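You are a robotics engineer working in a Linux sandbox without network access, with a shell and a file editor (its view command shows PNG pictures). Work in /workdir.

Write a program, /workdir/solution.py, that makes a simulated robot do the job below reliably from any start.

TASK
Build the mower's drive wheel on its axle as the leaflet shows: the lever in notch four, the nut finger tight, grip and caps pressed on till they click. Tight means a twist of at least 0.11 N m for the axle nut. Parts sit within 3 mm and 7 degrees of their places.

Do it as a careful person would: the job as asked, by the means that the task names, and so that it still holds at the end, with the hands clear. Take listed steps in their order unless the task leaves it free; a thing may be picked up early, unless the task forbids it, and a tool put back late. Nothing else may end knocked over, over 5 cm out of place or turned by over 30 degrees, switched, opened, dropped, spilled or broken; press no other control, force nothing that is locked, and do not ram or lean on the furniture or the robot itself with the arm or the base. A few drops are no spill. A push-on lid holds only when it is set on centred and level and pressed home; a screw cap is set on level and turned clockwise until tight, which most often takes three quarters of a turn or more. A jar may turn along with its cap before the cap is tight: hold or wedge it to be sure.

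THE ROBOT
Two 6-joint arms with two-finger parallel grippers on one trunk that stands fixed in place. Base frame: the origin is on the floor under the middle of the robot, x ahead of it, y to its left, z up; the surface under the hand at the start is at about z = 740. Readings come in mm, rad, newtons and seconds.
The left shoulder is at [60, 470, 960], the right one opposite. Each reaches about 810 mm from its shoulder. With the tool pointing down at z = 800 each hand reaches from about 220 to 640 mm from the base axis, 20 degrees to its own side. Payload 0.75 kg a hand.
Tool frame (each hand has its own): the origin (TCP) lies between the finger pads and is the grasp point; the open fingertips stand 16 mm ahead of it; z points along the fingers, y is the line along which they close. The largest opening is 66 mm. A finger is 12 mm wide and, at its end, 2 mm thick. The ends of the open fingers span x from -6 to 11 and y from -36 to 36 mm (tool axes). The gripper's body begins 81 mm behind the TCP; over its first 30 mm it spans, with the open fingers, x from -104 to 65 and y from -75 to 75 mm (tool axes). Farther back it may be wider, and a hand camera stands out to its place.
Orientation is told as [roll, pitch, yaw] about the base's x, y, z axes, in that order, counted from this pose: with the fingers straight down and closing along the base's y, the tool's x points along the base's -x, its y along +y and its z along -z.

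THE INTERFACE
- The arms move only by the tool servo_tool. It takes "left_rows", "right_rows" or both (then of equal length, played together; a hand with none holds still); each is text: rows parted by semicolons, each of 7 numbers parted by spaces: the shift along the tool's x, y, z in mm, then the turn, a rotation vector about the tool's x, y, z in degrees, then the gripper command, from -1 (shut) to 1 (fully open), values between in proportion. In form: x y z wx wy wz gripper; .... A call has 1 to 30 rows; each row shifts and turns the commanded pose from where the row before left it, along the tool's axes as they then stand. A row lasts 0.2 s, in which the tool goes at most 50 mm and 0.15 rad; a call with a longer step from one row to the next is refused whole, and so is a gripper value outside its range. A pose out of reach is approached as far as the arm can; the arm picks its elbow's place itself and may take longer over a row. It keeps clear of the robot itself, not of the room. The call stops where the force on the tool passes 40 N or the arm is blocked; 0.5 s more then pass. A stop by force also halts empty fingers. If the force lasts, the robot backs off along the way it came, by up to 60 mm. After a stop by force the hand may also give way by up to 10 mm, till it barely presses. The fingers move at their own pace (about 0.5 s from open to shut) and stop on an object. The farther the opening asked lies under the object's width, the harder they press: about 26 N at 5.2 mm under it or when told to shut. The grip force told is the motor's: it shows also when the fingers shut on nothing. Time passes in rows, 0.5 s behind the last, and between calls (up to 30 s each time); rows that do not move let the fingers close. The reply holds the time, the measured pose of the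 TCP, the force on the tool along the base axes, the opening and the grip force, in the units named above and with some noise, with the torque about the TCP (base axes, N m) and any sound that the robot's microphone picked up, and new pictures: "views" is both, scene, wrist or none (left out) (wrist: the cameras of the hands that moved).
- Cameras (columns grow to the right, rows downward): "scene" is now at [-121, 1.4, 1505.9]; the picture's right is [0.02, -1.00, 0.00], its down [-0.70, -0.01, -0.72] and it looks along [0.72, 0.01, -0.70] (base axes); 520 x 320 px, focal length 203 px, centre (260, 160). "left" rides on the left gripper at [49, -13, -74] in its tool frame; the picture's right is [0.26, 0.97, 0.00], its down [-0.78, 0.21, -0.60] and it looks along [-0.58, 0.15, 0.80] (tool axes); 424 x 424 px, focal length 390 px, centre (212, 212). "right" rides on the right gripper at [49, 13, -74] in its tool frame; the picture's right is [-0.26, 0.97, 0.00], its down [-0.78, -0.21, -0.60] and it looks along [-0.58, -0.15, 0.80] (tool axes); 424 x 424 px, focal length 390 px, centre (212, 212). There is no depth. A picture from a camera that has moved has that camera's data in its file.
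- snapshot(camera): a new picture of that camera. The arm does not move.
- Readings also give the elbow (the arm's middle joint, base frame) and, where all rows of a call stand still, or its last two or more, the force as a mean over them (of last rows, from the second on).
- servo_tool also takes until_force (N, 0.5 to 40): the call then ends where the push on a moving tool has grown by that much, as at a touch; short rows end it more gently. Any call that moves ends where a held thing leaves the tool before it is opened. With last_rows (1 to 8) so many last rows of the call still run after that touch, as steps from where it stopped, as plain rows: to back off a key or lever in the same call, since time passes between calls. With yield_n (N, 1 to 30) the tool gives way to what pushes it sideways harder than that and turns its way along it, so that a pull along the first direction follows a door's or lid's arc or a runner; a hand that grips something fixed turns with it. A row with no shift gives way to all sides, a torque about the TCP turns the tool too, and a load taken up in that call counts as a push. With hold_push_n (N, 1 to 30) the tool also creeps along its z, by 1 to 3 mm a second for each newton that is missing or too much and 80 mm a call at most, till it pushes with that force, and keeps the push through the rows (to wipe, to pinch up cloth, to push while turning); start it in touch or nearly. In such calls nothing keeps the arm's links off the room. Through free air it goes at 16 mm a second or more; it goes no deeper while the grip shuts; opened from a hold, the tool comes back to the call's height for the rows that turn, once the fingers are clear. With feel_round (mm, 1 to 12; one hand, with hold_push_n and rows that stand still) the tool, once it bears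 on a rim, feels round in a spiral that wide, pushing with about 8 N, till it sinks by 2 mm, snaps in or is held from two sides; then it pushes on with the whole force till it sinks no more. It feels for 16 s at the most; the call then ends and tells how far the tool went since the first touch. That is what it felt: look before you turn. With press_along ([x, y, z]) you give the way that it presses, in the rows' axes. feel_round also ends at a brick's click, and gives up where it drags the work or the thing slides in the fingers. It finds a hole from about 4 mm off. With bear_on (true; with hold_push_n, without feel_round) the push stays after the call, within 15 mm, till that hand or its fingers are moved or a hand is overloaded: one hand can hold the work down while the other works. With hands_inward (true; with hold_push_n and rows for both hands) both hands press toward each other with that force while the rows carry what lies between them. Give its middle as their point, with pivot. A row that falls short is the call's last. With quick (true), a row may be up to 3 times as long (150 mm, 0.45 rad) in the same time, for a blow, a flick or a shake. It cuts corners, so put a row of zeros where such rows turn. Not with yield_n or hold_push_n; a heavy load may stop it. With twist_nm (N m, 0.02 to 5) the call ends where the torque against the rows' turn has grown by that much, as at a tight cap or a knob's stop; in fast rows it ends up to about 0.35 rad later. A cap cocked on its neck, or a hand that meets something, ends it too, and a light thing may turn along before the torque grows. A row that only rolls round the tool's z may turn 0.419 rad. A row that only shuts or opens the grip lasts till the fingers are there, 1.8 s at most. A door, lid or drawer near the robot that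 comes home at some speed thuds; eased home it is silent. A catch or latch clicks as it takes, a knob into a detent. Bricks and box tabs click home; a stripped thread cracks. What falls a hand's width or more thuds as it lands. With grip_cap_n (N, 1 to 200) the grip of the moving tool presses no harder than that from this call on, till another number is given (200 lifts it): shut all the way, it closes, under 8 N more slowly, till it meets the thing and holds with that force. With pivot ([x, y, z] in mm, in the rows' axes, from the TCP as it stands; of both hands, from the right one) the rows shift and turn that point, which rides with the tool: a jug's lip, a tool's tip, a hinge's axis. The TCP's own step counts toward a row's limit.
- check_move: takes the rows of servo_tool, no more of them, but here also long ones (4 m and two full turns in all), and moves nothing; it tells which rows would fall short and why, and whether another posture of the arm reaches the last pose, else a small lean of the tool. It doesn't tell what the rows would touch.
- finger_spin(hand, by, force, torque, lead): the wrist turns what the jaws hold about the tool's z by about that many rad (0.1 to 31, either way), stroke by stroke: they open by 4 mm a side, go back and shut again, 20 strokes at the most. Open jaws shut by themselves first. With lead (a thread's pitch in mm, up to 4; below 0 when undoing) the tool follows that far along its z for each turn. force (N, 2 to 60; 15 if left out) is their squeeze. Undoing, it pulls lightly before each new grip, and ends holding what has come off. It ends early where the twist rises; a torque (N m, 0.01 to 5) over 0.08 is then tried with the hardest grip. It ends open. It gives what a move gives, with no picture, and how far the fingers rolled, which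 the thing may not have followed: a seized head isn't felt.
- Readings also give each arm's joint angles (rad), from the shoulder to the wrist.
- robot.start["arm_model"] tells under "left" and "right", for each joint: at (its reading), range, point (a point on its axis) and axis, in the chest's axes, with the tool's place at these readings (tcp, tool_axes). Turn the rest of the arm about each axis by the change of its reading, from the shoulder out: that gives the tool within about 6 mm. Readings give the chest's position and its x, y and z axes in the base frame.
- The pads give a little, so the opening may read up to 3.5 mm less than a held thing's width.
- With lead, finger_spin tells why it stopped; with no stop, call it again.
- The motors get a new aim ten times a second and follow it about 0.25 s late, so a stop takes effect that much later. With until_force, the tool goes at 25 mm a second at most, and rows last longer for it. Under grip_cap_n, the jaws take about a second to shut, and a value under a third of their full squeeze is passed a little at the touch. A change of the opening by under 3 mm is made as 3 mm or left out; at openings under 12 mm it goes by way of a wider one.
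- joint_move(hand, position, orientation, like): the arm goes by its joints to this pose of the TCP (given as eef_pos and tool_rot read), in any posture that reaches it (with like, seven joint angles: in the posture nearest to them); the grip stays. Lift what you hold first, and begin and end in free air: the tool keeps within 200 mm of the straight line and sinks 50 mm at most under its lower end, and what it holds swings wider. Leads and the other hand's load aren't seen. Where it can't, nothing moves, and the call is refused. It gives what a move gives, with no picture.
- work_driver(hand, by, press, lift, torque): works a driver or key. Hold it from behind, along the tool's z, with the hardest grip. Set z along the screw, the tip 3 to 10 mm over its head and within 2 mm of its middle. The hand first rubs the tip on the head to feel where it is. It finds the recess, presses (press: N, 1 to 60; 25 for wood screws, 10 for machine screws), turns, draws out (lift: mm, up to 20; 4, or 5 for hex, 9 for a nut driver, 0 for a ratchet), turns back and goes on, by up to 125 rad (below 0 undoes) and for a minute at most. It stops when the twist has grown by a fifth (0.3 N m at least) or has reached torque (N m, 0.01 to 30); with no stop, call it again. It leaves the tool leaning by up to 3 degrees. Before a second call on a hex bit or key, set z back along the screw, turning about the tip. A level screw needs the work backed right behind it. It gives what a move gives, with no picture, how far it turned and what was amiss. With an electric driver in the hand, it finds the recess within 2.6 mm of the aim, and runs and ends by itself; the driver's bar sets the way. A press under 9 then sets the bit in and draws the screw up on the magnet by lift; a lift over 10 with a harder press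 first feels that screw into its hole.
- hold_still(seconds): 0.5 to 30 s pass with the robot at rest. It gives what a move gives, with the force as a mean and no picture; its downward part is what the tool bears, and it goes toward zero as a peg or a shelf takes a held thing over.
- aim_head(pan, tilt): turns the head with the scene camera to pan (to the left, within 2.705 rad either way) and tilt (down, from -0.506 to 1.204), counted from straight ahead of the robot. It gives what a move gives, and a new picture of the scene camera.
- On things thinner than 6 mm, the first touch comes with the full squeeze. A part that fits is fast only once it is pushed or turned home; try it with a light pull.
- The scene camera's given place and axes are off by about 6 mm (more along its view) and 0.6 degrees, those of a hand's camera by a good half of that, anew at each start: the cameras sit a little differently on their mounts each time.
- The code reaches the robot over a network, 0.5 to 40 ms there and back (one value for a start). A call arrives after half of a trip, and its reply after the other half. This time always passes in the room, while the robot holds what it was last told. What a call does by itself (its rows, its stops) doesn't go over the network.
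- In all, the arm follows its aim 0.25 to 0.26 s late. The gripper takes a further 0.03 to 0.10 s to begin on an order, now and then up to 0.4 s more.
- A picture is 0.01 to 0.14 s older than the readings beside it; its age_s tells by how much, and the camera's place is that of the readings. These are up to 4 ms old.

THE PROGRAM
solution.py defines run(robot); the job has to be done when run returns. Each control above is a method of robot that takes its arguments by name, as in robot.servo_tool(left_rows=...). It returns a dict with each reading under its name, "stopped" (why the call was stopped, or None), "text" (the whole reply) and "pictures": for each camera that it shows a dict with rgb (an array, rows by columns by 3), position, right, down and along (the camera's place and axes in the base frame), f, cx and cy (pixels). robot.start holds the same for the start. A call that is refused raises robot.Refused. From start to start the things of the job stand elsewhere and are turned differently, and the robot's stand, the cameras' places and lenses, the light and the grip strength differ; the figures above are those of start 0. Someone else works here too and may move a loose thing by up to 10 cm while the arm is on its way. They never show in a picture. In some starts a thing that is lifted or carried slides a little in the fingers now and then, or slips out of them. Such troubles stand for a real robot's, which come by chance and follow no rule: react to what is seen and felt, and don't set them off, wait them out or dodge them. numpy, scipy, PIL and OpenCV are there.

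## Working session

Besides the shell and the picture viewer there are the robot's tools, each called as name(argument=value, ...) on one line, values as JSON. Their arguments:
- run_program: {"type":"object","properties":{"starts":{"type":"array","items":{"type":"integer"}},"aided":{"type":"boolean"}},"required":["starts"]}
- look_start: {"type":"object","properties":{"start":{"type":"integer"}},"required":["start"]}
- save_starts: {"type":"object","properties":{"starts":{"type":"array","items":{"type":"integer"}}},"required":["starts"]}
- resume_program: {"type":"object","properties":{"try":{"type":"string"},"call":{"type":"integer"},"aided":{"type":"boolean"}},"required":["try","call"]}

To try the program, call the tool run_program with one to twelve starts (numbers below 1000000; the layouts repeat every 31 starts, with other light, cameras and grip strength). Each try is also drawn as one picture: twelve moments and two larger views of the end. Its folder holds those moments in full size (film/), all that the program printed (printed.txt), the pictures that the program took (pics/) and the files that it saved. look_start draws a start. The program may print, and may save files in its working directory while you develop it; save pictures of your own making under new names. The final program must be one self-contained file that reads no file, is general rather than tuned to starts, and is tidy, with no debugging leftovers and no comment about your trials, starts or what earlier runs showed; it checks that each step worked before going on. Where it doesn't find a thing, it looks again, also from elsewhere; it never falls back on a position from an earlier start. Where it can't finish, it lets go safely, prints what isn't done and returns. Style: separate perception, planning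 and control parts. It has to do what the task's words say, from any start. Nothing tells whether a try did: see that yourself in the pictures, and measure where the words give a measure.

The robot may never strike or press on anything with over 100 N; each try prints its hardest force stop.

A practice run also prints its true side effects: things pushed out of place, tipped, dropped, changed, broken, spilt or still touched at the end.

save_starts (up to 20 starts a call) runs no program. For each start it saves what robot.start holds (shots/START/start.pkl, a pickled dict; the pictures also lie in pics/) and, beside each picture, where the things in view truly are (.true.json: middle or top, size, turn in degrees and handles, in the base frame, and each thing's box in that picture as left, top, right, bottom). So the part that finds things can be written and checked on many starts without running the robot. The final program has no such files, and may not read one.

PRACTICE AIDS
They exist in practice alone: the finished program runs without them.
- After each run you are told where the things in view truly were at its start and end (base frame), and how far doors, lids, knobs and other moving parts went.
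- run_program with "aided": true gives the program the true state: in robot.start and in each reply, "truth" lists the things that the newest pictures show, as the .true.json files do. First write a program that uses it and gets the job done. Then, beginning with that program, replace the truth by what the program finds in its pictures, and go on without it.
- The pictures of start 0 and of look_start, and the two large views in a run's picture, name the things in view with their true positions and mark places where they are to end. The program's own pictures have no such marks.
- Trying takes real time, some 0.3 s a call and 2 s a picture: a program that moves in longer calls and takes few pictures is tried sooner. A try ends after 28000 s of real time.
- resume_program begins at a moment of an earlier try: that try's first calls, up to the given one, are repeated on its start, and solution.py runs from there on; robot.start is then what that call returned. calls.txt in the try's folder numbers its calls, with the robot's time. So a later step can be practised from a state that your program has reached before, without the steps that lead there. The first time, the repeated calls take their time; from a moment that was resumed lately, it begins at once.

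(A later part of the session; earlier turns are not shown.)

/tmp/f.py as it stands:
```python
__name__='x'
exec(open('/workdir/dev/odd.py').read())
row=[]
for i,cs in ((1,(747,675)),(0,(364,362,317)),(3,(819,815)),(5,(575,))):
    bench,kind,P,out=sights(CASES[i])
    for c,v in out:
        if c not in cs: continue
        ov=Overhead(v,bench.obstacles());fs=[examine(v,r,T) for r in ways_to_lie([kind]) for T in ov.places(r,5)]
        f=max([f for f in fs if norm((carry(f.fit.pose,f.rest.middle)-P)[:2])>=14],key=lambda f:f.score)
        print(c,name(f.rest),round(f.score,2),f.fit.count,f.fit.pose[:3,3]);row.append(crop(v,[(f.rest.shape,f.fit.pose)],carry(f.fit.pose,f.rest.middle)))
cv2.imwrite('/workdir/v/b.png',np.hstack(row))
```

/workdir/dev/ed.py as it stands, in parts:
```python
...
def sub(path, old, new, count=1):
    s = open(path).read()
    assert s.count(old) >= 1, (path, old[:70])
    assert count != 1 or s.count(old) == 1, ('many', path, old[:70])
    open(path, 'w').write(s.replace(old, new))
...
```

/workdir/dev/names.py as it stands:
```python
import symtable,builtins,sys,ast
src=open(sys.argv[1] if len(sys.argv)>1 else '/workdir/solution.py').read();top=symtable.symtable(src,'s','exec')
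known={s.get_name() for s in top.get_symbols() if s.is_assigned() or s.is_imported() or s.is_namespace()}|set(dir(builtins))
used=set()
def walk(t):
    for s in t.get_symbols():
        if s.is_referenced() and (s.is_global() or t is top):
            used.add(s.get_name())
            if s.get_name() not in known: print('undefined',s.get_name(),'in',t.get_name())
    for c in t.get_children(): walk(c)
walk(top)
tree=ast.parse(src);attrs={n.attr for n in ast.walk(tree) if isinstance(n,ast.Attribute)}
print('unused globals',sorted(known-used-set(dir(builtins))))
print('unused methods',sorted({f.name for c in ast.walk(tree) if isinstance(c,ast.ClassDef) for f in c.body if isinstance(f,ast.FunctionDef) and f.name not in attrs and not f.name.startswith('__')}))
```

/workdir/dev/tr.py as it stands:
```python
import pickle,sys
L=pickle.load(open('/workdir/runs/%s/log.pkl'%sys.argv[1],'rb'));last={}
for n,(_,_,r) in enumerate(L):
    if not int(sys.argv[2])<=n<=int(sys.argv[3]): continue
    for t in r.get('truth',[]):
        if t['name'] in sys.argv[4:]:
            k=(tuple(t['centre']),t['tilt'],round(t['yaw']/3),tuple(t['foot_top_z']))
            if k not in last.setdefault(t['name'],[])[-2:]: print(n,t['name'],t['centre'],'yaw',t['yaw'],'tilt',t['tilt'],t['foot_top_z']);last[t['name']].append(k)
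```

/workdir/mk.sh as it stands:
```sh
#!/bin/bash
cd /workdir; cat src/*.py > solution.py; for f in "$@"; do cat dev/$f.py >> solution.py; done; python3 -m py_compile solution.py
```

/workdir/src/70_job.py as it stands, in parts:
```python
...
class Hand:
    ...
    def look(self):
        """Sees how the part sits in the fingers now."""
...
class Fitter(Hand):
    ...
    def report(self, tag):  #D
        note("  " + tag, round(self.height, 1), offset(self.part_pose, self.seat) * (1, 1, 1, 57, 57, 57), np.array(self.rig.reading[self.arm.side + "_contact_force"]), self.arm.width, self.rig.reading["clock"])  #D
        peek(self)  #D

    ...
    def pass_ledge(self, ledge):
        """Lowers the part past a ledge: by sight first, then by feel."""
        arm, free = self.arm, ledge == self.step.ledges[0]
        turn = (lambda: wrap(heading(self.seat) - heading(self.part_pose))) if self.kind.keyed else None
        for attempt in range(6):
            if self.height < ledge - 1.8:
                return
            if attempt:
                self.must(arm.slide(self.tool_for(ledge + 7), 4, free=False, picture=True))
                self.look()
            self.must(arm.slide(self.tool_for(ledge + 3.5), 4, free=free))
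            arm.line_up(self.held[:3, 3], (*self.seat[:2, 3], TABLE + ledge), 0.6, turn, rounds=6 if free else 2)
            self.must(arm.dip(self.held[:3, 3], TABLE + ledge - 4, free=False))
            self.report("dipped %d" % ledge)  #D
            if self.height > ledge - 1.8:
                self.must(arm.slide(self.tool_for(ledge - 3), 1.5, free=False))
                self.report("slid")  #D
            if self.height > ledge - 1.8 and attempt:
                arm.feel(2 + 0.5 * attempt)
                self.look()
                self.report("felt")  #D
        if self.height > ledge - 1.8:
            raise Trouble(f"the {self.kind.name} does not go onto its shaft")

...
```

View /workdir/v/b.png

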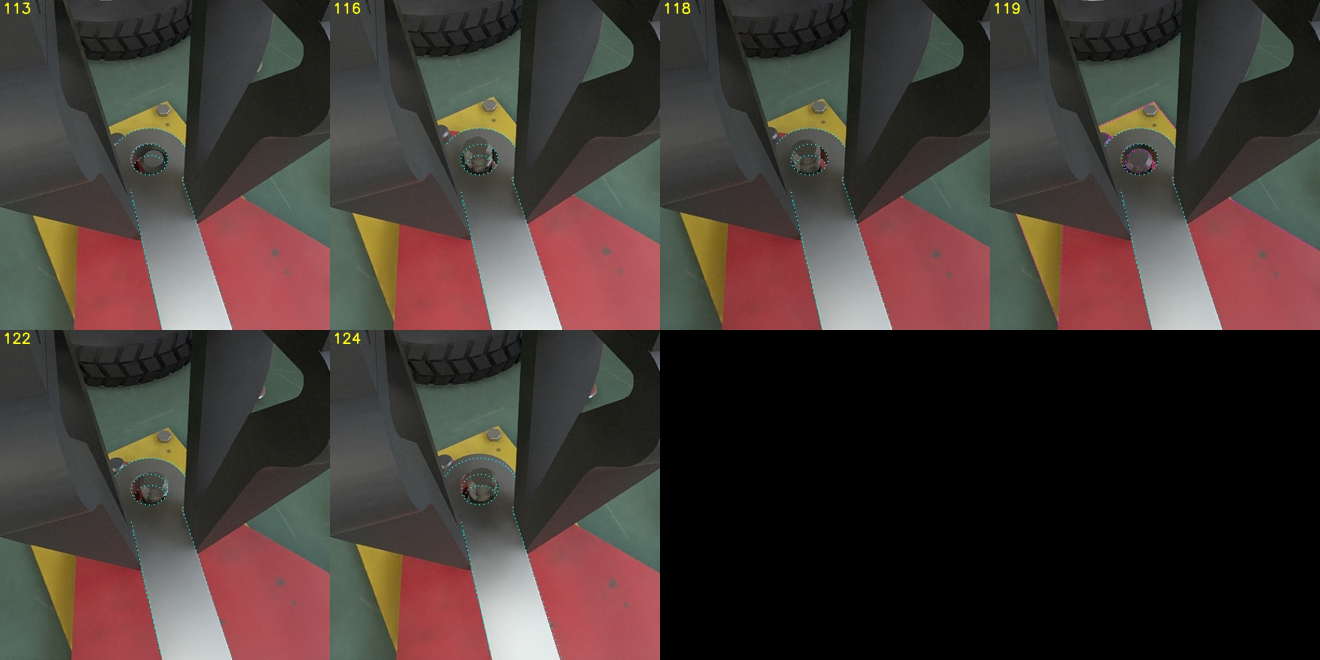

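```bash
cd /workdir && python3 - <<'E'
exec(open('/workdir/dev/ed.py').read())
sub('src/70_job.py','''                self.report("slid")  #D
''','''                self.report("slid")  #D
            if self.kind.keyed and arm.load > 4.5:
                self.look()
''')
E
./st 040_start132 "lever grip" | grep -v " aim \|hunt\|press\|tamp" | cut -c1-200| head -c 3500; python3 dev/tr.py 040_start132 1 330 "lever grip" | head -30;  python3 dev/sh.py 040_start132 218 290 5 280
```

```text
 228 CHECKPOINT lever grip
 228 lever grip right cost 8.3 lean 67.0 via [478. -274. 751.]
 230 PRINT the lever grip is not where it was
 238 closer lever grip [0. 11.] [659.6 -154.8] 0.73 0.68
 240 closer lever grip [0. 11.] [659.6 -154.8] 0.73 0.7
 240 rivals [(np.float64(0.7), np.float64(0.73), 0, 0.0, 660.0, -155.0), (np.float64(0.7), np.float64(0.72), 0, 0.0, 659.0, -155.0), (np.float64(0.7),
 240 PRINT there is no way to take the lever grip
 245 closer lever grip [0. 11.] [658.1 -154.3] 0.69 0.68
 247 closer lever grip [0. 11.] [658.1 -154.3] 0.69 0.69
 247 rivals [(np.float64(0.69), np.float64(0.69), 0, 0.0, 658.0, -154.0), (np.float64(0.68), np.float64(0.69), 0, 0.0, 657.0, -155.0), (np.float64(0.6
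 247 PRINT there is no way to take the lever grip
 253 lower [1.1 1.8 1.8] 1.3
 254 lower [0.9 2.3 1.5] 1.3
 255 lower [0.5 1.6 -0.2] 1.0
 263 closer lever grip [0. 11.] [645.5 -132.5] 0.68 0.74
 265 closer lever grip [0. 11.] [644.5 -132.1] 0.74 0.68
 265 rivals [(np.float64(0.72), np.float64(0.74), 0, 0.0, 644.0, -132.0), (np.float64(0.7), np.float64(0.68), 0, 0.0, 646.0, -133.0), (np.float64(0.7)
 265 lever grip right cost 18.6 lean 53.0 via [398. -354. 751.]
 273 lower [-0.9 -0.1 -2.8] 1.9
 274 lower [-0.9 0.8 1.3] -3.9
 275 lower [-1.3 1. 1.7] 1.6
 276 shut lever grip 20.9 off [-1.6 0.1 0.6 0.1 -0.2 -0.7]
 278 held 0.66 275 20.9 [-0.4 0.3 0.8 0.2 -0.1 -0.3]
 281 held 0.63 185 20.9 [-0.2 -0.4 0.4 -0.2 0.1 0.2]
 287 lever grip right cost 3.5 lean 45.0 via None
 294 lower [1. -0.5 -0.7] 2.0
 295 shut lever grip 21.1 off [-1.1 0.1 -0.2 -0.2 -0.4 -1.]
 297 held 0.75 191 21.1 [-0.5 0 -0.1 0.2 -0.3 0.2]
 300 held 0.71 190 21.1 [-0.1 0 0.7 0 0.7 0.]
 304 dipped 44 40.7 [-0.8 0.7 14.8 0 0 -0.] [-2. -1. 2.5] 21.1 684.8  => 43.0 t0
 306 down 40.3 [0 1.4 14.4 0.2 0.2 0.2] [-11.1 -5.3 11.1] 21.1 686.6  => 42.0 t1
 308 wiggled 40.0 [-0.5 1.9 14.1 0.2 0.1 0.5] [4.4 2.2 3.5] 21.1 692.1  => 41.0 t2
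 324 SOUND heard: snap
 329 built lever grip 0.57 0.57 143 [0. 1. -0.6 -2.9 -1.3 -0.2]
 329 TRUTH [414.0, -192.0, 780.0] yaw 19.0 tilt 0 z 26.0
 331 built lever grip 0.77 0.77 132 [-0.3 0.2 -1.6 -1.9 -1.2 0.]
 331 TRUTH [414.0, -192.0, 780.0] yaw 19.0 tilt 0 z 26.0
1 lever grip [643.0, -242.0, 751.0] yaw -102.0 tilt 90 [740.0, 762.0]
236 lever grip [663.0, -157.0, 751.0] yaw -12.0 tilt 90 [738.0, 764.0]
256 lever grip [650.0, -135.0, 751.0] yaw -18.0 tilt 90 [738.0, 764.0]
276 lever grip [648.0, -134.0, 751.0] yaw -17.0 tilt 90 [738.0, 764.0]
277 lever grip [648.0, -136.0, 754.0] yaw -15.0 tilt 91 [740.0, 767.0]
278 lever grip [648.0, -137.0, 781.0] yaw -13.0 tilt 91 [768.0, 795.0]
279 lever grip [648.0, -137.0, 782.0] yaw -13.0 tilt 91 [768.0, 795.0]
280 lever grip [434.0, -326.0, 807.0] yaw -180.0 tilt 103 [790.0, 824.0]
281 lever grip [402.0, -369.0, 776.0] yaw -178.0 tilt 91 [763.0, 789.0]
282 lever grip [400.0, -370.0, 755.0] yaw -179.0 tilt 90 [742.0, 768.0]
283 lever grip [401.0, -369.0, 751.0] yaw -178.0 tilt 90 [738.0, 764.0]
284 lever grip [402.0, -369.0, 751.0] yaw -178.0 tilt 90 [738.0, 764.0]
285 lever grip [402.0, -369.0, 751.0] yaw 180.0 tilt 90 [738.0, 764.0]
295 lever grip [403.0, -369.0, 751.0] yaw 179.0 tilt 90 [738.0, 764.0]
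296 lever grip [401.0, -370.0, 756.0] yaw 179.0 tilt 90 [743.0, 769.0]
297 lever grip [402.0, -370.0, 786.0] yaw 178.0 tilt 90 [773.0, 799.0]
298 lever grip [401.0, -370.0, 786.0] yaw 178.0 tilt 90 [773.0, 799.0]
299 lever grip [423.0, -219.0, 819.0] yaw 15.0 tilt 25 [800.0, 837.0]
300 lever grip [415.0, -194.0, 817.0] yaw 8.0 tilt 1 [803.0, 831.0]
301 lever grip [416.0, -194.0, 809.0] yaw 8.0 tilt 0 [795.0, 823.0]
302 lever grip [415.0, -195.0, 803.0] yaw 8.0 tilt 0 [788.0, 817.0]
303 lever grip [416.0, -194.0, 801.0] yaw 8.0 tilt 0 [787.0, 815.0]
304 lever grip [416.0, -193.0, 797.0] yaw 8.0 tilt 0 [783.0, 811.0]
306 lever grip [416.0, -193.0, 796.0] yaw 8.0 tilt 1 [782.0, 811.0]
308 lever grip [416.0, -192.0, 796.0] yaw 8.0 tilt 2 [781.0, 810.0]
311 lever grip [415.0, -192.0, 781.0] yaw 19.0 tilt 0 [767.0, 795.0]
321 lever grip [415.0, -192.0, 781.0] yaw 19.0 tilt 1 [767.0, 795.0]
323 lever grip [415.0, -191.0, 781.0] yaw 19.0 tilt 1 [767.0, 795.0]
324 lever grip [415.0, -192.0, 780.0] yaw 20.0 tilt 0 [766.0, 794.0]
326 lever grip [414.0, -192.0, 780.0] yaw 19.0 tilt 0 [766.0, 794.0]
```

View /workdir/v/b.png

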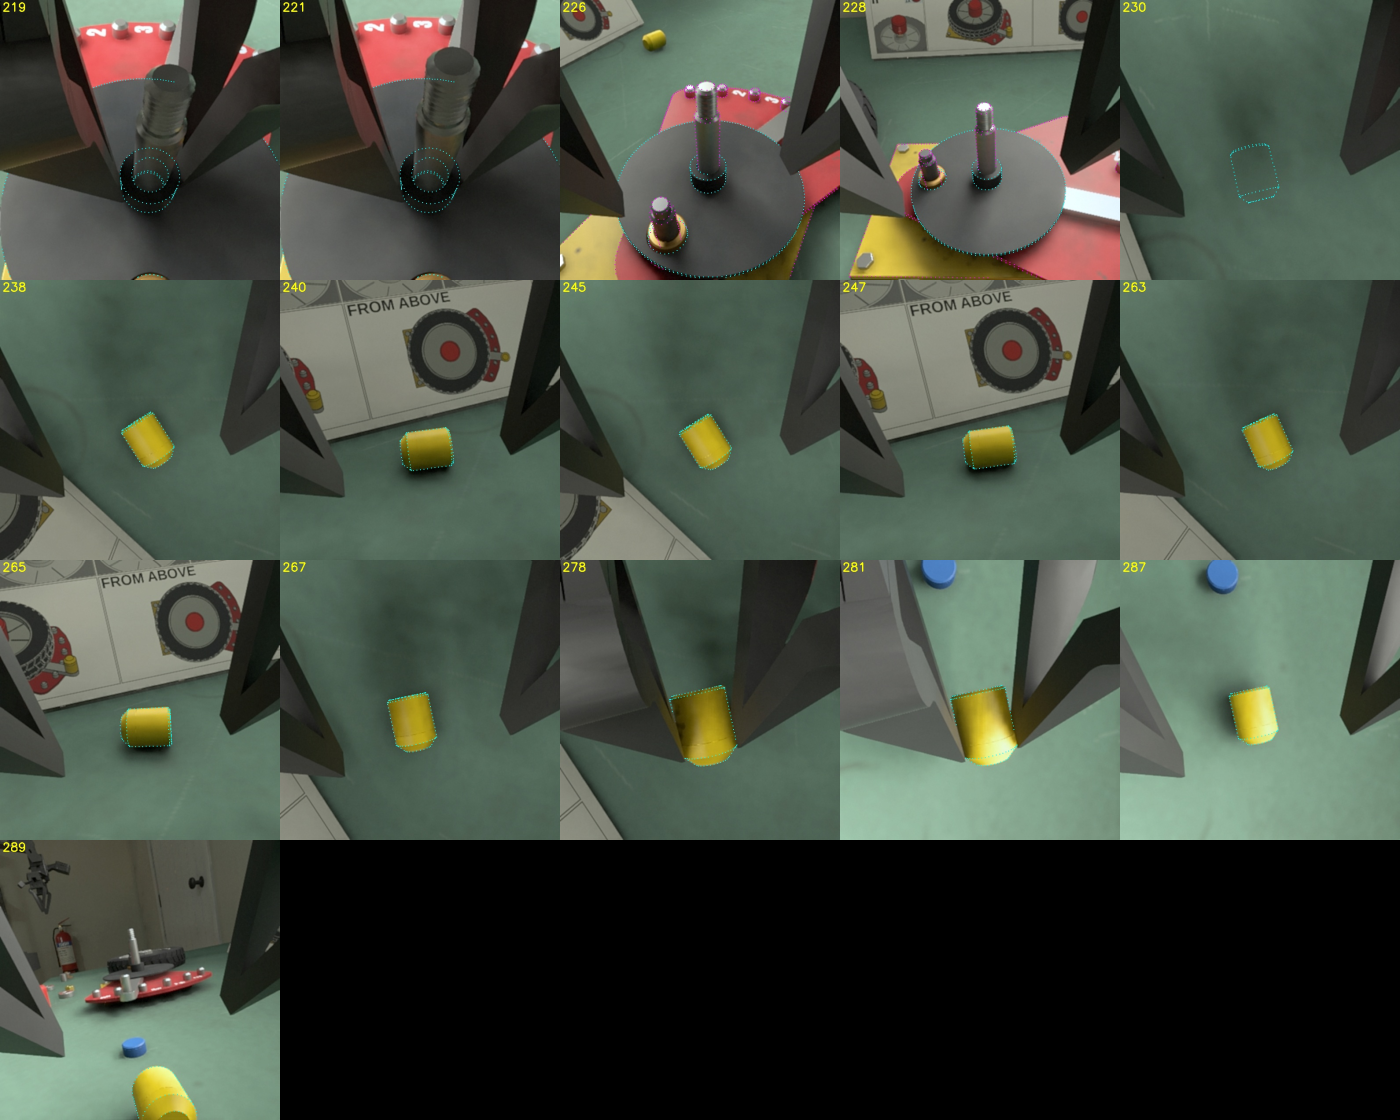

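```bash
cd /workdir && ./mk.sh devtail opt && python3 dev/names.py | head -c 1000
```

```text
unused globals ['_ty']
unused methods []
```

run_program(starts=[156,157,158,159,161,165,168,172,174,175,162,171], aided=true)

```text
start 156: the program ran to its end; ended at 1618 s after 868 calls; force stops 2, the hardest at 47 N; side effects: none; picture: runs/041_start156/film.png
truly, at the start (base frame, mm): height lever middle [644.0, -341.0, 753.0], turned 86.0 degrees; dust shield middle [396.0, -226.0, 747.0], turned -87.0 degrees; pinion gear middle [398.0, -477.0, 747.0], turned -74.0 degrees; ball bearing middle [515.0, 380.0, 744.0], turned 163.0 degrees; drive wheel middle [437.0, 189.0, 763.0], turned 85.0 degrees; lever grip middle [263.0, -117.0, 751.0], turned -73.0 degrees; pinion cap middle [477.0, -445.0, 744.0], turned 22.0 degrees; hub cap middle [513.0, -270.0, 758.0], turned 144.0 degrees; camshaft middle [470.0, -710.0, 784.0], turned -140.0 degrees; crank gear middle [450.0, -620.0, 751.0], turned -55.0 degrees; drive pulley middle [525.0, -615.0, 749.0], turned -90.0 degrees; sump cover middle [302.0, -714.0, 766.0], turned -90.0 degrees; drive hub middle [545.0, -865.0, 756.0], turned -90.0 degrees
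truly, at the end (base frame, mm): height lever middle [382.0, -77.0, 771.0], turned -106.0 degrees; ball bearing middle [400.0, -15.0, 814.0], turned 10.0 degrees; drive wheel middle [400.0, -15.0, 793.0], turned -166.0 degrees; steel washer middle [400.0, -15.0, 820.0], turned 0.0 degrees; lever grip middle [364.0, -141.0, 780.0], turned 138.0 degrees; axle nut middle [400.0, -15.0, 828.0], turned -15.0 degrees; hub cap middle [400.0, -15.0, 822.0], turned 52.0 degrees; crank gear middle [450.0, -620.0, 751.0], turned -55.0 degrees; sump cover middle [302.0, -714.0, 766.0], turned -90.0 degrees; camshaft middle [470.0, -710.0, 784.0], turned -140.0 degrees; drive pulley middle [525.0, -615.0, 749.0], turned -90.0 degrees
The wheel is built.

start 157: the program ran to its end; ended at 2358 s after 1111 calls; force stops 2, the hardest at 45 N; side effects: none; picture: runs/041_start157/film.png
truly, at the start (base frame, mm): bronze bushing middle [414.0, 77.0, 748.0], turned -166.0 degrees; height lever middle [593.0, 45.0, 753.0], turned 98.0 degrees; dust shield middle [415.0, -423.0, 747.0], turned 85.0 degrees; ball bearing middle [364.0, 25.0, 744.0], turned 3.0 degrees; ball bearing middle [339.0, -40.0, 744.0], turned -6.0 degrees; drive wheel middle [438.0, 216.0, 763.0], turned 167.0 degrees; lever grip middle [332.0, -548.0, 751.0], turned -14.0 degrees; hub cap middle [645.0, -261.0, 758.0], turned -76.0 degrees
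truly, at the end (base frame, mm): ball bearing middle [450.0, -65.0, 814.0], turned -10.0 degrees; drive wheel middle [450.0, -65.0, 793.0], turned 146.0 degrees; steel washer middle [450.0, -65.0, 820.0], turned 40.0 degrees; axle nut middle [450.0, -65.0, 827.0], turned -55.0 degrees; hub cap middle [450.0, -65.0, 822.0], turned -46.0 degrees; sump cover middle [352.0, -764.0, 766.0], turned -90.0 degrees; crank gear middle [500.0, -670.0, 751.0], turned -55.0 degrees; drive pulley middle [575.0, -665.0, 749.0], turned -90.0 degrees
the drive wheel does not show on its shaft
the drive wheel is not found
the drive wheel is not where it was
the drive wheel is not where it was
The wheel is built.

start 158: the program ran to its end; ended at 1627 s after 886 calls; force stops 0; side effects: none; picture: runs/041_start158/film.png
truly, at the start (base frame, mm): bronze bushing middle [458.0, -300.0, 748.0], turned -77.0 degrees; height lever middle [402.0, -586.0, 753.0], turned 28.0 degrees; dust shield middle [572.0, -351.0, 747.0], turned -67.0 degrees; pinion gear middle [358.0, -471.0, 747.0], turned -13.0 degrees; ball bearing middle [407.0, 55.0, 744.0], turned 113.0 degrees; drive wheel middle [574.0, 174.0, 763.0], turned -175.0 degrees; lever grip middle [459.0, -446.0, 751.0], turned 49.0 degrees; axle nut middle [391.0, 99.0, 745.0], turned 167.0 degrees; hub cap middle [594.0, -205.0, 758.0], turned 138.0 degrees
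truly, at the end (base frame, mm): drive wheel middle [450.0, -165.0, 793.0], turned -169.0 degrees; steel washer middle [450.0, -165.0, 820.0], turned -30.0 degrees; lever grip middle [415.0, -292.0, 780.0], turned 123.0 degrees; axle nut middle [450.0, -165.0, 827.0], turned -33.0 degrees; hub cap middle [450.0, -165.0, 822.0], turned 144.0 degrees; crank gear middle [500.0, -770.0, 751.0], turned -55.0 degrees
the steel washer is not where it was
the steel washer is not where it was
the steel washer is not where it was
The wheel is built.

start 159: the program ran to its end; ended at 1618 s after 866 calls; force stops 0; side effects: none; picture: runs/041_start159/film.png
truly, at the start (base frame, mm): height lever middle [594.0, -380.0, 753.0], turned 87.0 degrees; dust shield middle [452.0, -412.0, 747.0], turned -65.0 degrees; bronze washer middle [305.0, -400.0, 755.0], turned -90.0 degrees; pinion gear middle [328.0, -147.0, 747.0], turned -111.0 degrees; ball bearing middle [351.0, 126.0, 744.0], turned 32.0 degrees; ball bearing middle [367.0, 254.0, 744.0], turned 99.0 degrees; spacer sleeve middle [360.0, 315.0, 750.0], turned -3.0 degrees; drive wheel middle [534.0, 112.0, 763.0], turned 112.0 degrees; steel washer middle [300.0, 255.0, 755.0], turned -90.0 degrees; lever grip middle [495.0, -286.0, 751.0], turned -37.0 degrees; axle nut middle [499.0, 309.0, 745.0], turned -140.0 degrees; hub cap middle [304.0, -5.0, 758.0], turned -120.0 degrees
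truly, at the end (base frame, mm): height lever middle [432.0, -177.0, 771.0], turned -106.0 degrees; ball bearing middle [450.0, -115.0, 814.0], turned -121.0 degrees; drive wheel middle [450.0, -115.0, 793.0], turned 74.0 degrees; steel washer middle [450.0, -115.0, 820.0], turned 38.0 degrees; lever grip middle [414.0, -242.0, 780.0], turned -41.0 degrees; axle nut middle [450.0, -115.0, 827.0], turned 142.0 degrees; hub cap middle [450.0, -115.0, 822.0], turned -165.0 degrees; sump cover middle [352.0, -814.0, 766.0], turned -90.0 degrees
The wheel is built.

start 161: the program ran to its end; ended at 1748 s after 929 calls; force stops 2, the hardest at 42 N; side effects: none; picture: runs/041_start161/film.png
truly, at the start (base frame, mm): height lever middle [497.0, -496.0, 753.0], turned -87.0 degrees; dust shield middle [374.0, -332.0, 747.0], turned 70.0 degrees; pinion gear middle [428.0, -592.0, 747.0], turned -58.0 degrees; ball bearing middle [234.0, 105.0, 744.0], turned 121.0 degrees; spacer sleeve middle [399.0, 16.0, 750.0], turned 153.0 degrees; drive wheel middle [492.0, 206.0, 763.0], turned 144.0 degrees; lever grip middle [492.0, -330.0, 751.0], turned -167.0 degrees; hub cap middle [511.0, -101.0, 758.0], turned -88.0 degrees
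truly, at the end (base frame, mm): height lever middle [383.0, -177.0, 771.0], turned -106.0 degrees; ball bearing middle [400.0, -115.0, 814.0], turned 128.0 degrees; drive wheel middle [400.0, -115.0, 793.0], turned 28.0 degrees; steel washer middle [400.0, -115.0, 820.0], turned 1.0 degrees; lever grip middle [365.0, -242.0, 780.0], turned -44.0 degrees; hub cap middle [400.0, -115.0, 822.0], turned -62.0 degrees; crank gear middle [450.0, -720.0, 751.0], turned -55.0 degrees; sump cover middle [302.0, -814.0, 766.0], turned -90.0 degrees; drive pulley middle [525.0, -715.0, 749.0], turned -90.0 degrees
the spacer sleeve is not in the fingers, which stand at 0 mm
the pinion gear is not in the fingers, which stand at 0 mm
the steel washer is not in the fingers, which stand at 12 mm
the steel washer stands 5 mm above its seat
the steel washer does not show on its shaft
The wheel is built.

start 165: the program ran to its end; ended at 1716 s after 889 calls; force stops 2, the hardest at 43 N; side effects: none; picture: runs/041_start165/film.png
truly, at the start (base frame, mm): bronze bushing middle [394.0, -121.0, 748.0], turned 23.0 degrees; height lever middle [489.0, -294.0, 753.0], turned -45.0 degrees; dust shield middle [409.0, -492.0, 747.0], turned -172.0 degrees; bronze washer middle [355.0, -400.0, 755.0], turned -90.0 degrees; pinion gear middle [604.0, -432.0, 747.0], turned -68.0 degrees; ball bearing middle [353.0, 111.0, 744.0], turned 73.0 degrees; ball bearing middle [354.0, -213.0, 744.0], turned -108.0 degrees; spacer sleeve middle [355.0, 348.0, 750.0], turned 116.0 degrees; drive wheel middle [516.0, 236.0, 763.0], turned 21.0 degrees; steel washer middle [350.0, 255.0, 755.0], turned -90.0 degrees; lever grip middle [727.0, -460.0, 751.0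], turned 169.0 degrees; axle nut middle [524.0, 74.0, 745.0], turned -166.0 degrees; hub cap middle [674.0, -280.0, 758.0], turned 19.0 degrees
truly, at the end (base frame, mm): height lever middle [482.0, -176.0, 771.0], turned -107.0 degrees; ball bearing middle [500.0, -115.0, 814.0], turned 165.0 degrees; drive wheel middle [500.0, -115.0, 793.0], turned -38.0 degrees; steel washer middle [500.0, -115.0, 820.0], turned -32.0 degrees; lever grip middle [463.0, -241.0, 780.0], turned -29.0 degrees; axle nut middle [500.0, -115.0, 827.0], turned 21.0 degrees; hub cap middle [500.0, -115.0, 822.0], turned 62.0 degrees; sump cover middle [402.0, -814.0, 766.0], turned -90.0 degrees; crank gear middle [550.0, -720.0, 751.0], turned -55.0 degrees
the axle nut is not where it was
The wheel is built.

start 168: the program ran to its end; ended at 1901 s after 998 calls; force stops 2, the hardest at 43 N; side effects: none; picture: runs/041_start168/film.png
truly, at the start (base frame, mm): bronze bushing middle [294.0, -112.0, 748.0], turned -150.0 degrees; height lever middle [311.0, -216.0, 753.0], turned 129.0 degrees; dust shield middle [477.0, -395.0, 747.0], turned 166.0 degrees; pinion gear middle [319.0, -493.0, 747.0], turned -36.0 degrees; ball bearing middle [234.0, 66.0, 744.0], turned -128.0 degrees; ball bearing middle [350.0, 95.0, 744.0], turned 79.0 degrees; drive wheel middle [485.0, 216.0, 763.0], turned 96.0 degrees; lever grip middle [579.0, -545.0, 751.0], turned -145.0 degrees; pinion cap middle [689.0, -321.0, 744.0], turned 131.0 degrees; axle nut middle [405.0, 77.0, 745.0], turned 23.0 degrees; hub cap middle [414.0, 1.0, 758.0], turned -45.0 degrees; leaflet middle [730.0, -38.0, 873.0], turned -94.0 degrees
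truly, at the end (base frame, mm): height lever middle [382.0, -177.0, 771.0], turned -107.0 degrees; ball bearing middle [400.0, -115.0, 814.0], turned -149.0 degrees; drive wheel middle [400.0, -115.0, 793.0], turned 160.0 degrees; steel washer middle [400.0, -115.0, 820.0], turned 20.0 degrees; lever grip middle [363.0, -241.0, 780.0], turned 138.0 degrees; axle nut middle [400.0, -115.0, 827.0], turned 144.0 degrees; hub cap middle [400.0, -115.0, 822.0], turned 0.0 degrees; crank gear middle [450.0, -720.0, 751.0], turned -55.0 degrees; sump cover middle [302.0, -814.0, 766.0], turned -90.0 degrees; drive pulley middle [525.0, -715.0, 749.0], turned -90.0 degrees
the bronze washer does not go onto its shaft
there is nowhere to put the bronze washer
there is nowhere to put the bronze washer
there is nowhere to put the bronze washer
The wheel is built.

start 172: the program ran to its end; ended at 2217 s after 1191 calls; force stops 0; side effects: none; picture: runs/041_start172/film.png
truly, at the start (base frame, mm): height lever middle [670.0, -217.0, 753.0], turned 4.0 degrees; dust shield middle [465.0, -402.0, 747.0], turned -88.0 degrees; bronze washer middle [405.0, -250.0, 755.0], turned -90.0 degrees; pinion gear middle [468.0, -85.0, 747.0], turned 72.0 degrees; ball bearing middle [397.0, -43.0, 744.0], turned -170.0 degrees; ball bearing middle [412.0, 56.0, 744.0], turned 146.0 degrees; spacer sleeve middle [370.0, 123.0, 750.0], turned -69.0 degrees; drive wheel middle [588.0, 306.0, 763.0], turned -20.0 degrees; lever grip middle [387.0, -112.0, 751.0], turned -88.0 degrees; pinion cap middle [556.0, -375.0, 744.0], turned -50.0 degrees; axle nut middle [358.0, 236.0, 745.0], turned 177.0 degrees; hub cap middle [666.0, -44.0, 758.0], turned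 -12.0 degrees
truly, at the end (base frame, mm): height lever middle [532.0, -27.0, 771.0], turned -106.0 degrees; drive wheel middle [551.0, 34.0, 793.0], turned 10.0 degrees; lever grip middle [513.0, -92.0, 780.0], turned -70.0 degrees; hub cap middle [551.0, 34.0, 822.0], turned -59.0 degrees; sump cover middle [452.0, -664.0, 766.0], turned -90.0 degrees; crank gear middle [600.0, -570.0, 751.0], turned -55.0 degrees; camshaft middle [620.0, -660.0, 784.0], turned -140.0 degrees
the bronze bushing is not where it was
the ball bearing is not in the fingers, which stand at 0 mm
The wheel is built.

start 174: the program ran to its end; ended at 1980 s after 1093 calls; force stops 2, the hardest at 46 N; side effects: none; picture: runs/041_start174/film.png
truly, at the start (base frame, mm): bronze bushing middle [341.0, -124.0, 748.0], turned 134.0 degrees; height lever middle [627.0, -198.0, 753.0], turned -113.0 degrees; dust shield middle [459.0, -176.0, 747.0], turned 12.0 degrees; bronze washer middle [355.0, -300.0, 755.0], turned -90.0 degrees; pinion gear middle [497.0, -368.0, 747.0], turned -33.0 degrees; ball bearing middle [611.0, -25.0, 744.0], turned 67.0 degrees; ball bearing middle [433.0, 308.0, 744.0], turned 57.0 degrees; spacer sleeve middle [576.0, 176.0, 750.0], turned 0.0 degrees; drive wheel middle [577.0, 317.0, 763.0], turned 92.0 degrees; steel washer middle [350.0, 355.0, 755.0], turned -90.0 degrees; lever grip middle [410.0, -318.0, 751.0], turned 162.0 degrees; pinion cap middle [514.0, -272.0, 744.0], turned -44.0 degrees; axle nut middle [330.0, 236.0, 745.0], turned 157.0 degrees; hub cap middle [361.0, 66.0, 758.0], turned 173.0 degrees
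truly, at the end (base frame, mm): height lever middle [483.0, -77.0, 771.0], turned -106.0 degrees; drive wheel middle [500.0, -15.0, 793.0], turned -17.0 degrees; lever grip middle [464.0, -142.0, 780.0], turned 125.0 degrees; hub cap middle [500.0, -15.0, 822.0], turned 176.0 degrees; sump cover middle [402.0, -714.0, 766.0], turned -90.0 degrees; crank gear middle [550.0, -620.0, 751.0], turned -55.0 degrees; camshaft middle [570.0, -710.0, 784.0], turned -140.0 degrees
the drive wheel is not in the fingers, which stand at 0 mm
The wheel is built.

start 175: the program ran to its end; ended at 2046 s after 1097 calls; force stops 2, the hardest at 43 N; side effects: none; picture: runs/041_start175/film.png
truly, at the start (base frame, mm): bronze bushing middle [391.0, -185.0, 748.0], turned 179.0 degrees; height lever middle [624.0, -351.0, 753.0], turned -49.0 degrees; dust shield middle [581.0, -637.0, 747.0], turned -120.0 degrees; pinion gear middle [422.0, -524.0, 747.0], turned -35.0 degrees; ball bearing middle [397.0, -6.0, 744.0], turned 103.0 degrees; ball bearing middle [385.0, -86.0, 744.0], turned 84.0 degrees; drive wheel middle [567.0, 125.0, 763.0], turned 167.0 degrees; steel washer middle [350.0, 205.0, 755.0], turned -90.0 degrees; lever grip middle [364.0, -567.0, 751.0], turned 133.0 degrees; pinion cap middle [691.0, -515.0, 744.0], turned -33.0 degrees; axle nut middle [318.0, 49.0, 745.0], turned -21.0 degrees; hub cap middle [617.0, -504.0, 758.0], turned -23.0 degrees
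truly, at the end (base frame, mm): height lever middle [483.0, -227.0, 771.0], turned -106.0 degrees; drive wheel middle [500.0, -165.0, 793.0], turned 125.0 degrees; steel washer middle [500.0, -165.0, 820.0], turned -148.0 degrees; lever grip middle [465.0, -292.0, 780.0], turned 140.0 degrees; hub cap middle [500.0, -165.0, 822.0], turned 15.0 degrees
the height lever sticks 86 mm above its seat
there is nowhere to put the height lever
there is nowhere to put the height lever
there is nowhere to put the height lever
the height lever is not in the fingers, which stand at 0 mm
the height lever is not in the fingers, which stand at 0 mm
the bronze bushing is not in the fingers, which stand at 0 mm
The wheel is built.

start 162: the program ran to its end; ended at 2028 s after 1112 calls; force stops 2, the hardest at 47 N; side effects: none; picture: runs/041_start162/film.png
truly, at the start (base frame, mm): height lever middle [663.0, -365.0, 753.0], turned -100.0 degrees; dust shield middle [530.0, -236.0, 747.0], turned 148.0 degrees; bronze washer middle [355.0, -300.0, 755.0], turned -90.0 degrees; pinion gear middle [365.0, -387.0, 747.0], turned -16.0 degrees; ball bearing middle [419.0, 450.0, 744.0], turned 145.0 degrees; ball bearing middle [437.0, 365.0, 744.0], turned 164.0 degrees; spacer sleeve middle [583.0, 377.0, 750.0], turned 112.0 degrees; drive wheel middle [560.0, 223.0, 763.0], turned 8.0 degrees; steel washer middle [350.0, 355.0, 755.0], turned -90.0 degrees; lever grip middle [441.0, -521.0, 751.0], turned 117.0 degrees; pinion cap middle [480.0, -468.0, 744.0], turned -19.0 degrees; axle nut middle [381.0, 141.0, 745.0], turned 146.0 degrees; hub cap middle [361.0, 60.0, 758.0], turned 88.0 degrees
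truly, at the end (base frame, mm): height lever middle [482.0, -77.0, 771.0], turned -106.0 degrees; drive wheel middle [500.0, -15.0, 793.0], turned -67.0 degrees; lever grip middle [464.0, -142.0, 780.0], turned -55.0 degrees; hub cap middle [500.0, -15.0, 822.0], turned 86.0 degrees; sump cover middle [402.0, -714.0, 766.0], turned -90.0 degrees; crank gear middle [550.0, -620.0, 751.0], turned -55.0 degrees; camshaft middle [570.0, -710.0, 784.0], turned -140.0 degrees; drive pulley middle [625.0, -615.0, 749.0], turned -90.0 degrees
The wheel is built.

start 171: the program ran to its end; ended at 1633 s after 842 calls; force stops 1, the hardest at 41 N; side effects: none; picture: runs/041_start171/film.png
truly, at the start (base frame, mm): bronze bushing middle [442.0, -251.0, 748.0], turned -129.0 degrees; height lever middle [443.0, -370.0, 753.0], turned 27.0 degrees; dust shield middle [310.0, -92.0, 747.0], turned -127.0 degrees; bronze washer middle [305.0, -350.0, 755.0], turned -90.0 degrees; pinion gear middle [269.0, -265.0, 747.0], turned -25.0 degrees; ball bearing middle [599.0, -34.0, 744.0], turned -24.0 degrees; ball bearing middle [317.0, 154.0, 744.0], turned 144.0 degrees; drive wheel middle [535.0, 154.0, 763.0], turned 97.0 degrees; steel washer middle [300.0, 305.0, 755.0], turned -90.0 degrees; lever grip middle [332.0, -288.0, 751.0], turned 87.0 degrees; axle nut middle [380.0, 206.0, 745.0], turned -111.0 degrees; hub cap middle [594.0, -202.0, 758.0], turned 69.0 degrees
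truly, at the end (base frame, mm): ball bearing middle [450.0, -65.0, 814.0], turned 163.0 degrees; drive wheel middle [451.0, -65.0, 793.0], turned 117.0 degrees; steel washer middle [450.0, -65.0, 820.0], turned -128.0 degrees; axle nut middle [450.0, -65.0, 827.0], turned 31.0 degrees; hub cap middle [451.0, -65.0, 822.0], turned 92.0 degrees; sump cover middle [352.0, -764.0, 766.0], turned -90.0 degrees; crank gear middle [500.0, -670.0, 751.0], turned -55.0 degrees; drive pulley middle [575.0, -665.0, 749.0], turned -90.0 degrees
the height lever is not where it was
The wheel is built.
```

```bash
cd /workdir; ./st 041_start157 "drive wheel" | grep -v " aim \|hunt\| press" | cut -c1-190| head -c 4500; python3 dev/tr.py 041_start157 500 860 "drive wheel" | tail -32
```

```text
 540 CHECKPOINT drive wheel
 540 drive wheel left cost 4.4 lean 38.0 via None
 553 lower [-0.1 0.7 0.5] 1.1
 554 shut drive wheel 37.4 off [-0.7 -0.2 0.1 0 -0.5 0.5]
 556 held 0.68 461 37.4 [-0.5 -0.7 0.5 0.2 0.6 0.2]
 560 held 0.67 461 37.4 [0.1 -0.1 0 0.1 0.1 0.1]
 574 dipped 95 264.9 [-48.7 142.2 234.6 -16.2 -25.1 -12.6] [-5.5 4.6 -5.9] 37.4 1080.3  => 208.0 t30
 581 slid 111.2 [-92.3 161.4 80.9 -0.1 -1. -0.9] [1.3 -0.8 -2.3] 37.4 1116.9  => 109.0 t1
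 584 held 0.69 431 37.4 [0.3 0.2 0.4 -0.2 0.7 -0.1]
 594 dipped 95 275.2 [-40.8 136.7 244.9 -17.8 -26.6 -11.7] [-1.2 0.8 -3.5] 37.4 1161.8  => 214.0 t32
 601 slid 113.9 [-90.6 159.5 83.6 -0.2 -1.3 -0.9] [1.6 0 -2.7] 37.4 1198.5  => 111.0 t1
 605 held 0.69 429 37.4 [0.3 0.2 0.3 -0.2 0.6 -0.1]
 605 felt 36.9 [-98.3 151.4 6.6 -0.1 0.6 -1.9] [-5.7 4.5 -3.6] 37.4 1212.5  => 36.0 t0
 607 wiggled 21.4 [-109.4 92.1 -8.9 1.3 1.5 -0.8] [1.7 -1.3 -3.6] 37.4 1218.3  => -6.0 t13
 623 built drive wheel 0.15 0.15 486 [0. 0 -0.2 -0.7 0.5 0.1]
 623 TRUTH [315.0, 30.0, 768.0] yaw 163.0 tilt 4 z -1.0
 625 built drive wheel 0.19 0.19 481 [-0.2 0 0.2 -0.6 -0.2 0.]
 625 TRUTH [315.0, 30.0, 768.0] yaw 163.0 tilt 4 z -1.0
 629 built drive wheel 0.13 0.13 527 [0.1 0.2 45.8 0.9 0 0.]
 629 TRUTH [315.0, 30.0, 768.0] yaw 163.0 tilt 4 z -1.0
 629 PRINT the drive wheel does not show on its shaft
 631 built drive wheel 0.13 0.13 527 [-0.1 0 44.6 1.1 -0.1 -0.]
 631 TRUTH [315.0, 30.0, 768.0] yaw 163.0 tilt 4 z -1.0
 635 built drive wheel 0.16 0.16 485 [0. -0.1 0.2 -0.8 0.1 -0.]
 635 TRUTH [315.0, 30.0, 768.0] yaw 163.0 tilt 4 z -1.0
 637 built drive wheel 0.2 0.2 481 [0.1 0 1.1 0.4 -0.3 -0.]
 637 TRUTH [315.0, 30.0, 768.0] yaw 163.0 tilt 4 z -1.0
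 639 closer drive wheel [1. 0.] [318.7 39.9] 0.62 0.0
 739 rivals [(np.float64(0.31), 0.62, 1, 0.0, 319.0, 40.0), (np.float64(0.3), 0.59, 1, 0.0, 320.0, 33.0), (np.float64(0.28), 0.56, 1, 0.0, 324.0, 35.0
 739 PRINT the drive wheel is not found
 743 built drive wheel 0.16 0.16 469 [0. 0 1.1 -0.9 0 -0.]
 743 TRUTH [315.0, 30.0, 768.0] yaw 163.0 tilt 4 z -1.0
 745 built drive wheel 0.2 0.2 469 [-0.1 0.1 0.3 -0.1 -0.2 -0.]
 745 TRUTH [315.0, 30.0, 768.0] yaw 163.0 tilt 4 z -1.0
 749 built drive wheel 0.12 0.12 477 [0.1 0.1 -1. 0.8 0.5 0.]
 749 TRUTH [315.0, 30.0, 768.0] yaw 163.0 tilt 4 z -1.0
 751 closer drive wheel [1. 0.] [319. 38.5] 0.6 0.43
 755 closer drive wheel [1. 0.] [319. 38.5] 0.6 0.42
 755 rivals [(np.float64(0.48), 0.6, 1, 0.0, 319.0, 39.0), (np.float64(0.42), 0.43, 1, 0.0, 322.0, 35.0), (np.float64(0.42), 0.42, 1, 0.0, 322.0, 37.0
 755 drive wheel right cost 0.5 lean 7.0 via None
 757 PRINT the drive wheel is not where it was
 764 closer drive wheel [1. 0.] [323. 34.3] 0.48 0.44
 766 closer drive wheel [1. 0.] [323. 34.3] 0.48 0.51
 766 rivals [(np.float64(0.48), 0.51, 1, 0.0, 326.0, 32.0), (np.float64(0.48), 0.48, 1, 0.0, 323.0, 34.0), (np.float64(0.46), 0.44, 1, 0.0, 320.0, 33.
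 766 drive wheel right cost 0.4 lean 7.0 via None
 768 PRINT the drive wheel is not where it was
 776 closer drive wheel [1. 0.] [319.1 33.6] 0.51 0.41
 780 closer drive wheel [1. 0.] [319.1 33.6] 0.51 0.75
 780 rivals [(np.float64(0.64), 0.75, 1, 0.0, 323.0, 33.0), (np.float64(0.56), 0.51, 1, 0.0, 319.0, 34.0), (np.float64(0.53), 0.41, 1, 0.0, 320.0, 33.
 780 drive wheel right cost 0.4 lean 7.0 via None
 788 lower [0.9 1.8 1.3] 1.5
 789 lower [1. 1.9 1.2] 1.5
 790 lower [1.2 2.2 1.1] 3.7
 791 shut drive wheel 37.8 off [-1.5 0.2 0.8 -0.4 0.4 0.1]
 793 held 0.56 430 37.8 [0.2 1.3 -4.3 -1.9 -2. -0.2]
 796 held 0.67 432 37.8 [0. 0.7 -0.3 -1. -0.1 -0.2]
 805 dipped 95 88.3 [-2.2 -2.9 58.1 -0.6 0.7 -0.4] [-0.1 0.1 -2.4] 37.8 1740.6  => 87.0 t1
 810 dipped 70 65.2 [-1.4 -1.2 35. -0.4 0.3 -0.3] [-3.5 -3.3 -3.9] 37.8 1745.7  => 64.0 t0
 813 wiggled 40.4 [-0.3 -0.2 10.1 0.1 0.2 -0.1] [6.3 6.3 -3.1] 37.8 1753.3  => 40.0 t0
 815 down 40.1 [0.3 0.2 9.9 0.2 -0.1 -0.] [-3.9 -3.8 6.2] 37.8 1755.1  => 39.0 t0
 817 wiggled 30.9 [-1.1 -0.2 0.6 -0.1 0.2 0.1] [7.3 4.4 -4.4] 37.8 1760.6  => 30.0 t0
 827 built drive wheel 0.81 0.81 473 [-0.6 -0.4 0.6 -0.2 -0.5 -0.]
 827 TRUTH [449.0, -65.0, 794.0] yaw 146.0 tilt 0 z 30.0
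616 drive wheel [333.0, 29.0, 775.0] yaw 164.0 tilt 8 [738.0, 812.0]
617 drive wheel [316.0, 30.0, 769.0] yaw 163.0 tilt 4 [739.0, 800.0]
618 drive wheel [315.0, 30.0, 768.0] yaw 163.0 tilt 4 [739.0, 798.0]
791 drive wheel [316.0, 30.0, 768.0] yaw 163.0 tilt 4 [739.0, 797.0]
792 drive wheel [315.0, 28.0, 770.0] yaw 163.0 tilt 3 [740.0, 799.0]
793 drive wheel [314.0, 25.0, 790.0] yaw 163.0 tilt 3 [759.0, 820.0]
794 drive wheel [312.0, 23.0, 874.0] yaw 163.0 tilt 4 [843.0, 905.0]
795 drive wheel [313.0, 24.0, 876.0] yaw 163.0 tilt 3 [845.0, 906.0]
796 drive wheel [453.0, -65.0, 871.0] yaw 146.0 tilt 1 [845.0, 897.0]
797 drive wheel [450.0, -68.0, 863.0] yaw 146.0 tilt 0 [839.0, 887.0]
798 drive wheel [450.0, -67.0, 859.0] yaw 146.0 tilt 0 [836.0, 883.0]
799 drive wheel [450.0, -67.0, 859.0] yaw 146.0 tilt 0 [835.0, 883.0]
800 drive wheel [450.0, -67.0, 858.0] yaw 146.0 tilt 1 [834.0, 882.0]
801 drive wheel [450.0, -68.0, 858.0] yaw 146.0 tilt 1 [833.0, 882.0]
802 drive wheel [450.0, -68.0, 857.0] yaw 146.0 tilt 1 [833.0, 882.0]
803 drive wheel [450.0, -67.0, 856.0] yaw 146.0 tilt 0 [832.0, 880.0]
804 drive wheel [449.0, -67.0, 856.0] yaw 146.0 tilt 1 [832.0, 881.0]
805 drive wheel [448.0, -68.0, 851.0] yaw 146.0 tilt 1 [827.0, 876.0]
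807 drive wheel [449.0, -66.0, 835.0] yaw 146.0 tilt 0 [811.0, 858.0]
808 drive wheel [451.0, -64.0, 833.0] yaw 146.0 tilt 1 [809.0, 857.0]
809 drive wheel [450.0, -65.0, 832.0] yaw 146.0 tilt 0 [808.0, 855.0]
810 drive wheel [449.0, -66.0, 828.0] yaw 146.0 tilt 0 [804.0, 852.0]
812 drive wheel [449.0, -65.0, 807.0] yaw 146.0 tilt 0 [783.0, 831.0]
813 drive wheel [450.0, -66.0, 803.0] yaw 146.0 tilt 0 [780.0, 827.0]
815 drive wheel [451.0, -65.0, 803.0] yaw 146.0 tilt 0 [779.0, 827.0]
817 drive wheel [449.0, -65.0, 794.0] yaw 146.0 tilt 0 [770.0, 818.0]
819 drive wheel [449.0, -65.0, 794.0] yaw 146.0 tilt 0 [770.0, 817.0]
820 drive wheel [450.0, -65.0, 794.0] yaw 146.0 tilt 0 [770.0, 817.0]
821 drive wheel [450.0, -65.0, 794.0] yaw 146.0 tilt 0 [770.0, 818.0]
822 drive wheel [449.0, -65.0, 794.0] yaw 146.0 tilt 1 [770.0, 818.0]
823 drive wheel [449.0, -65.0, 794.0] yaw 146.0 tilt 1 [770.0, 819.0]
824 drive wheel [449.0, -65.0, 794.0] yaw 146.0 tilt 0 [770.0, 817.0]
```

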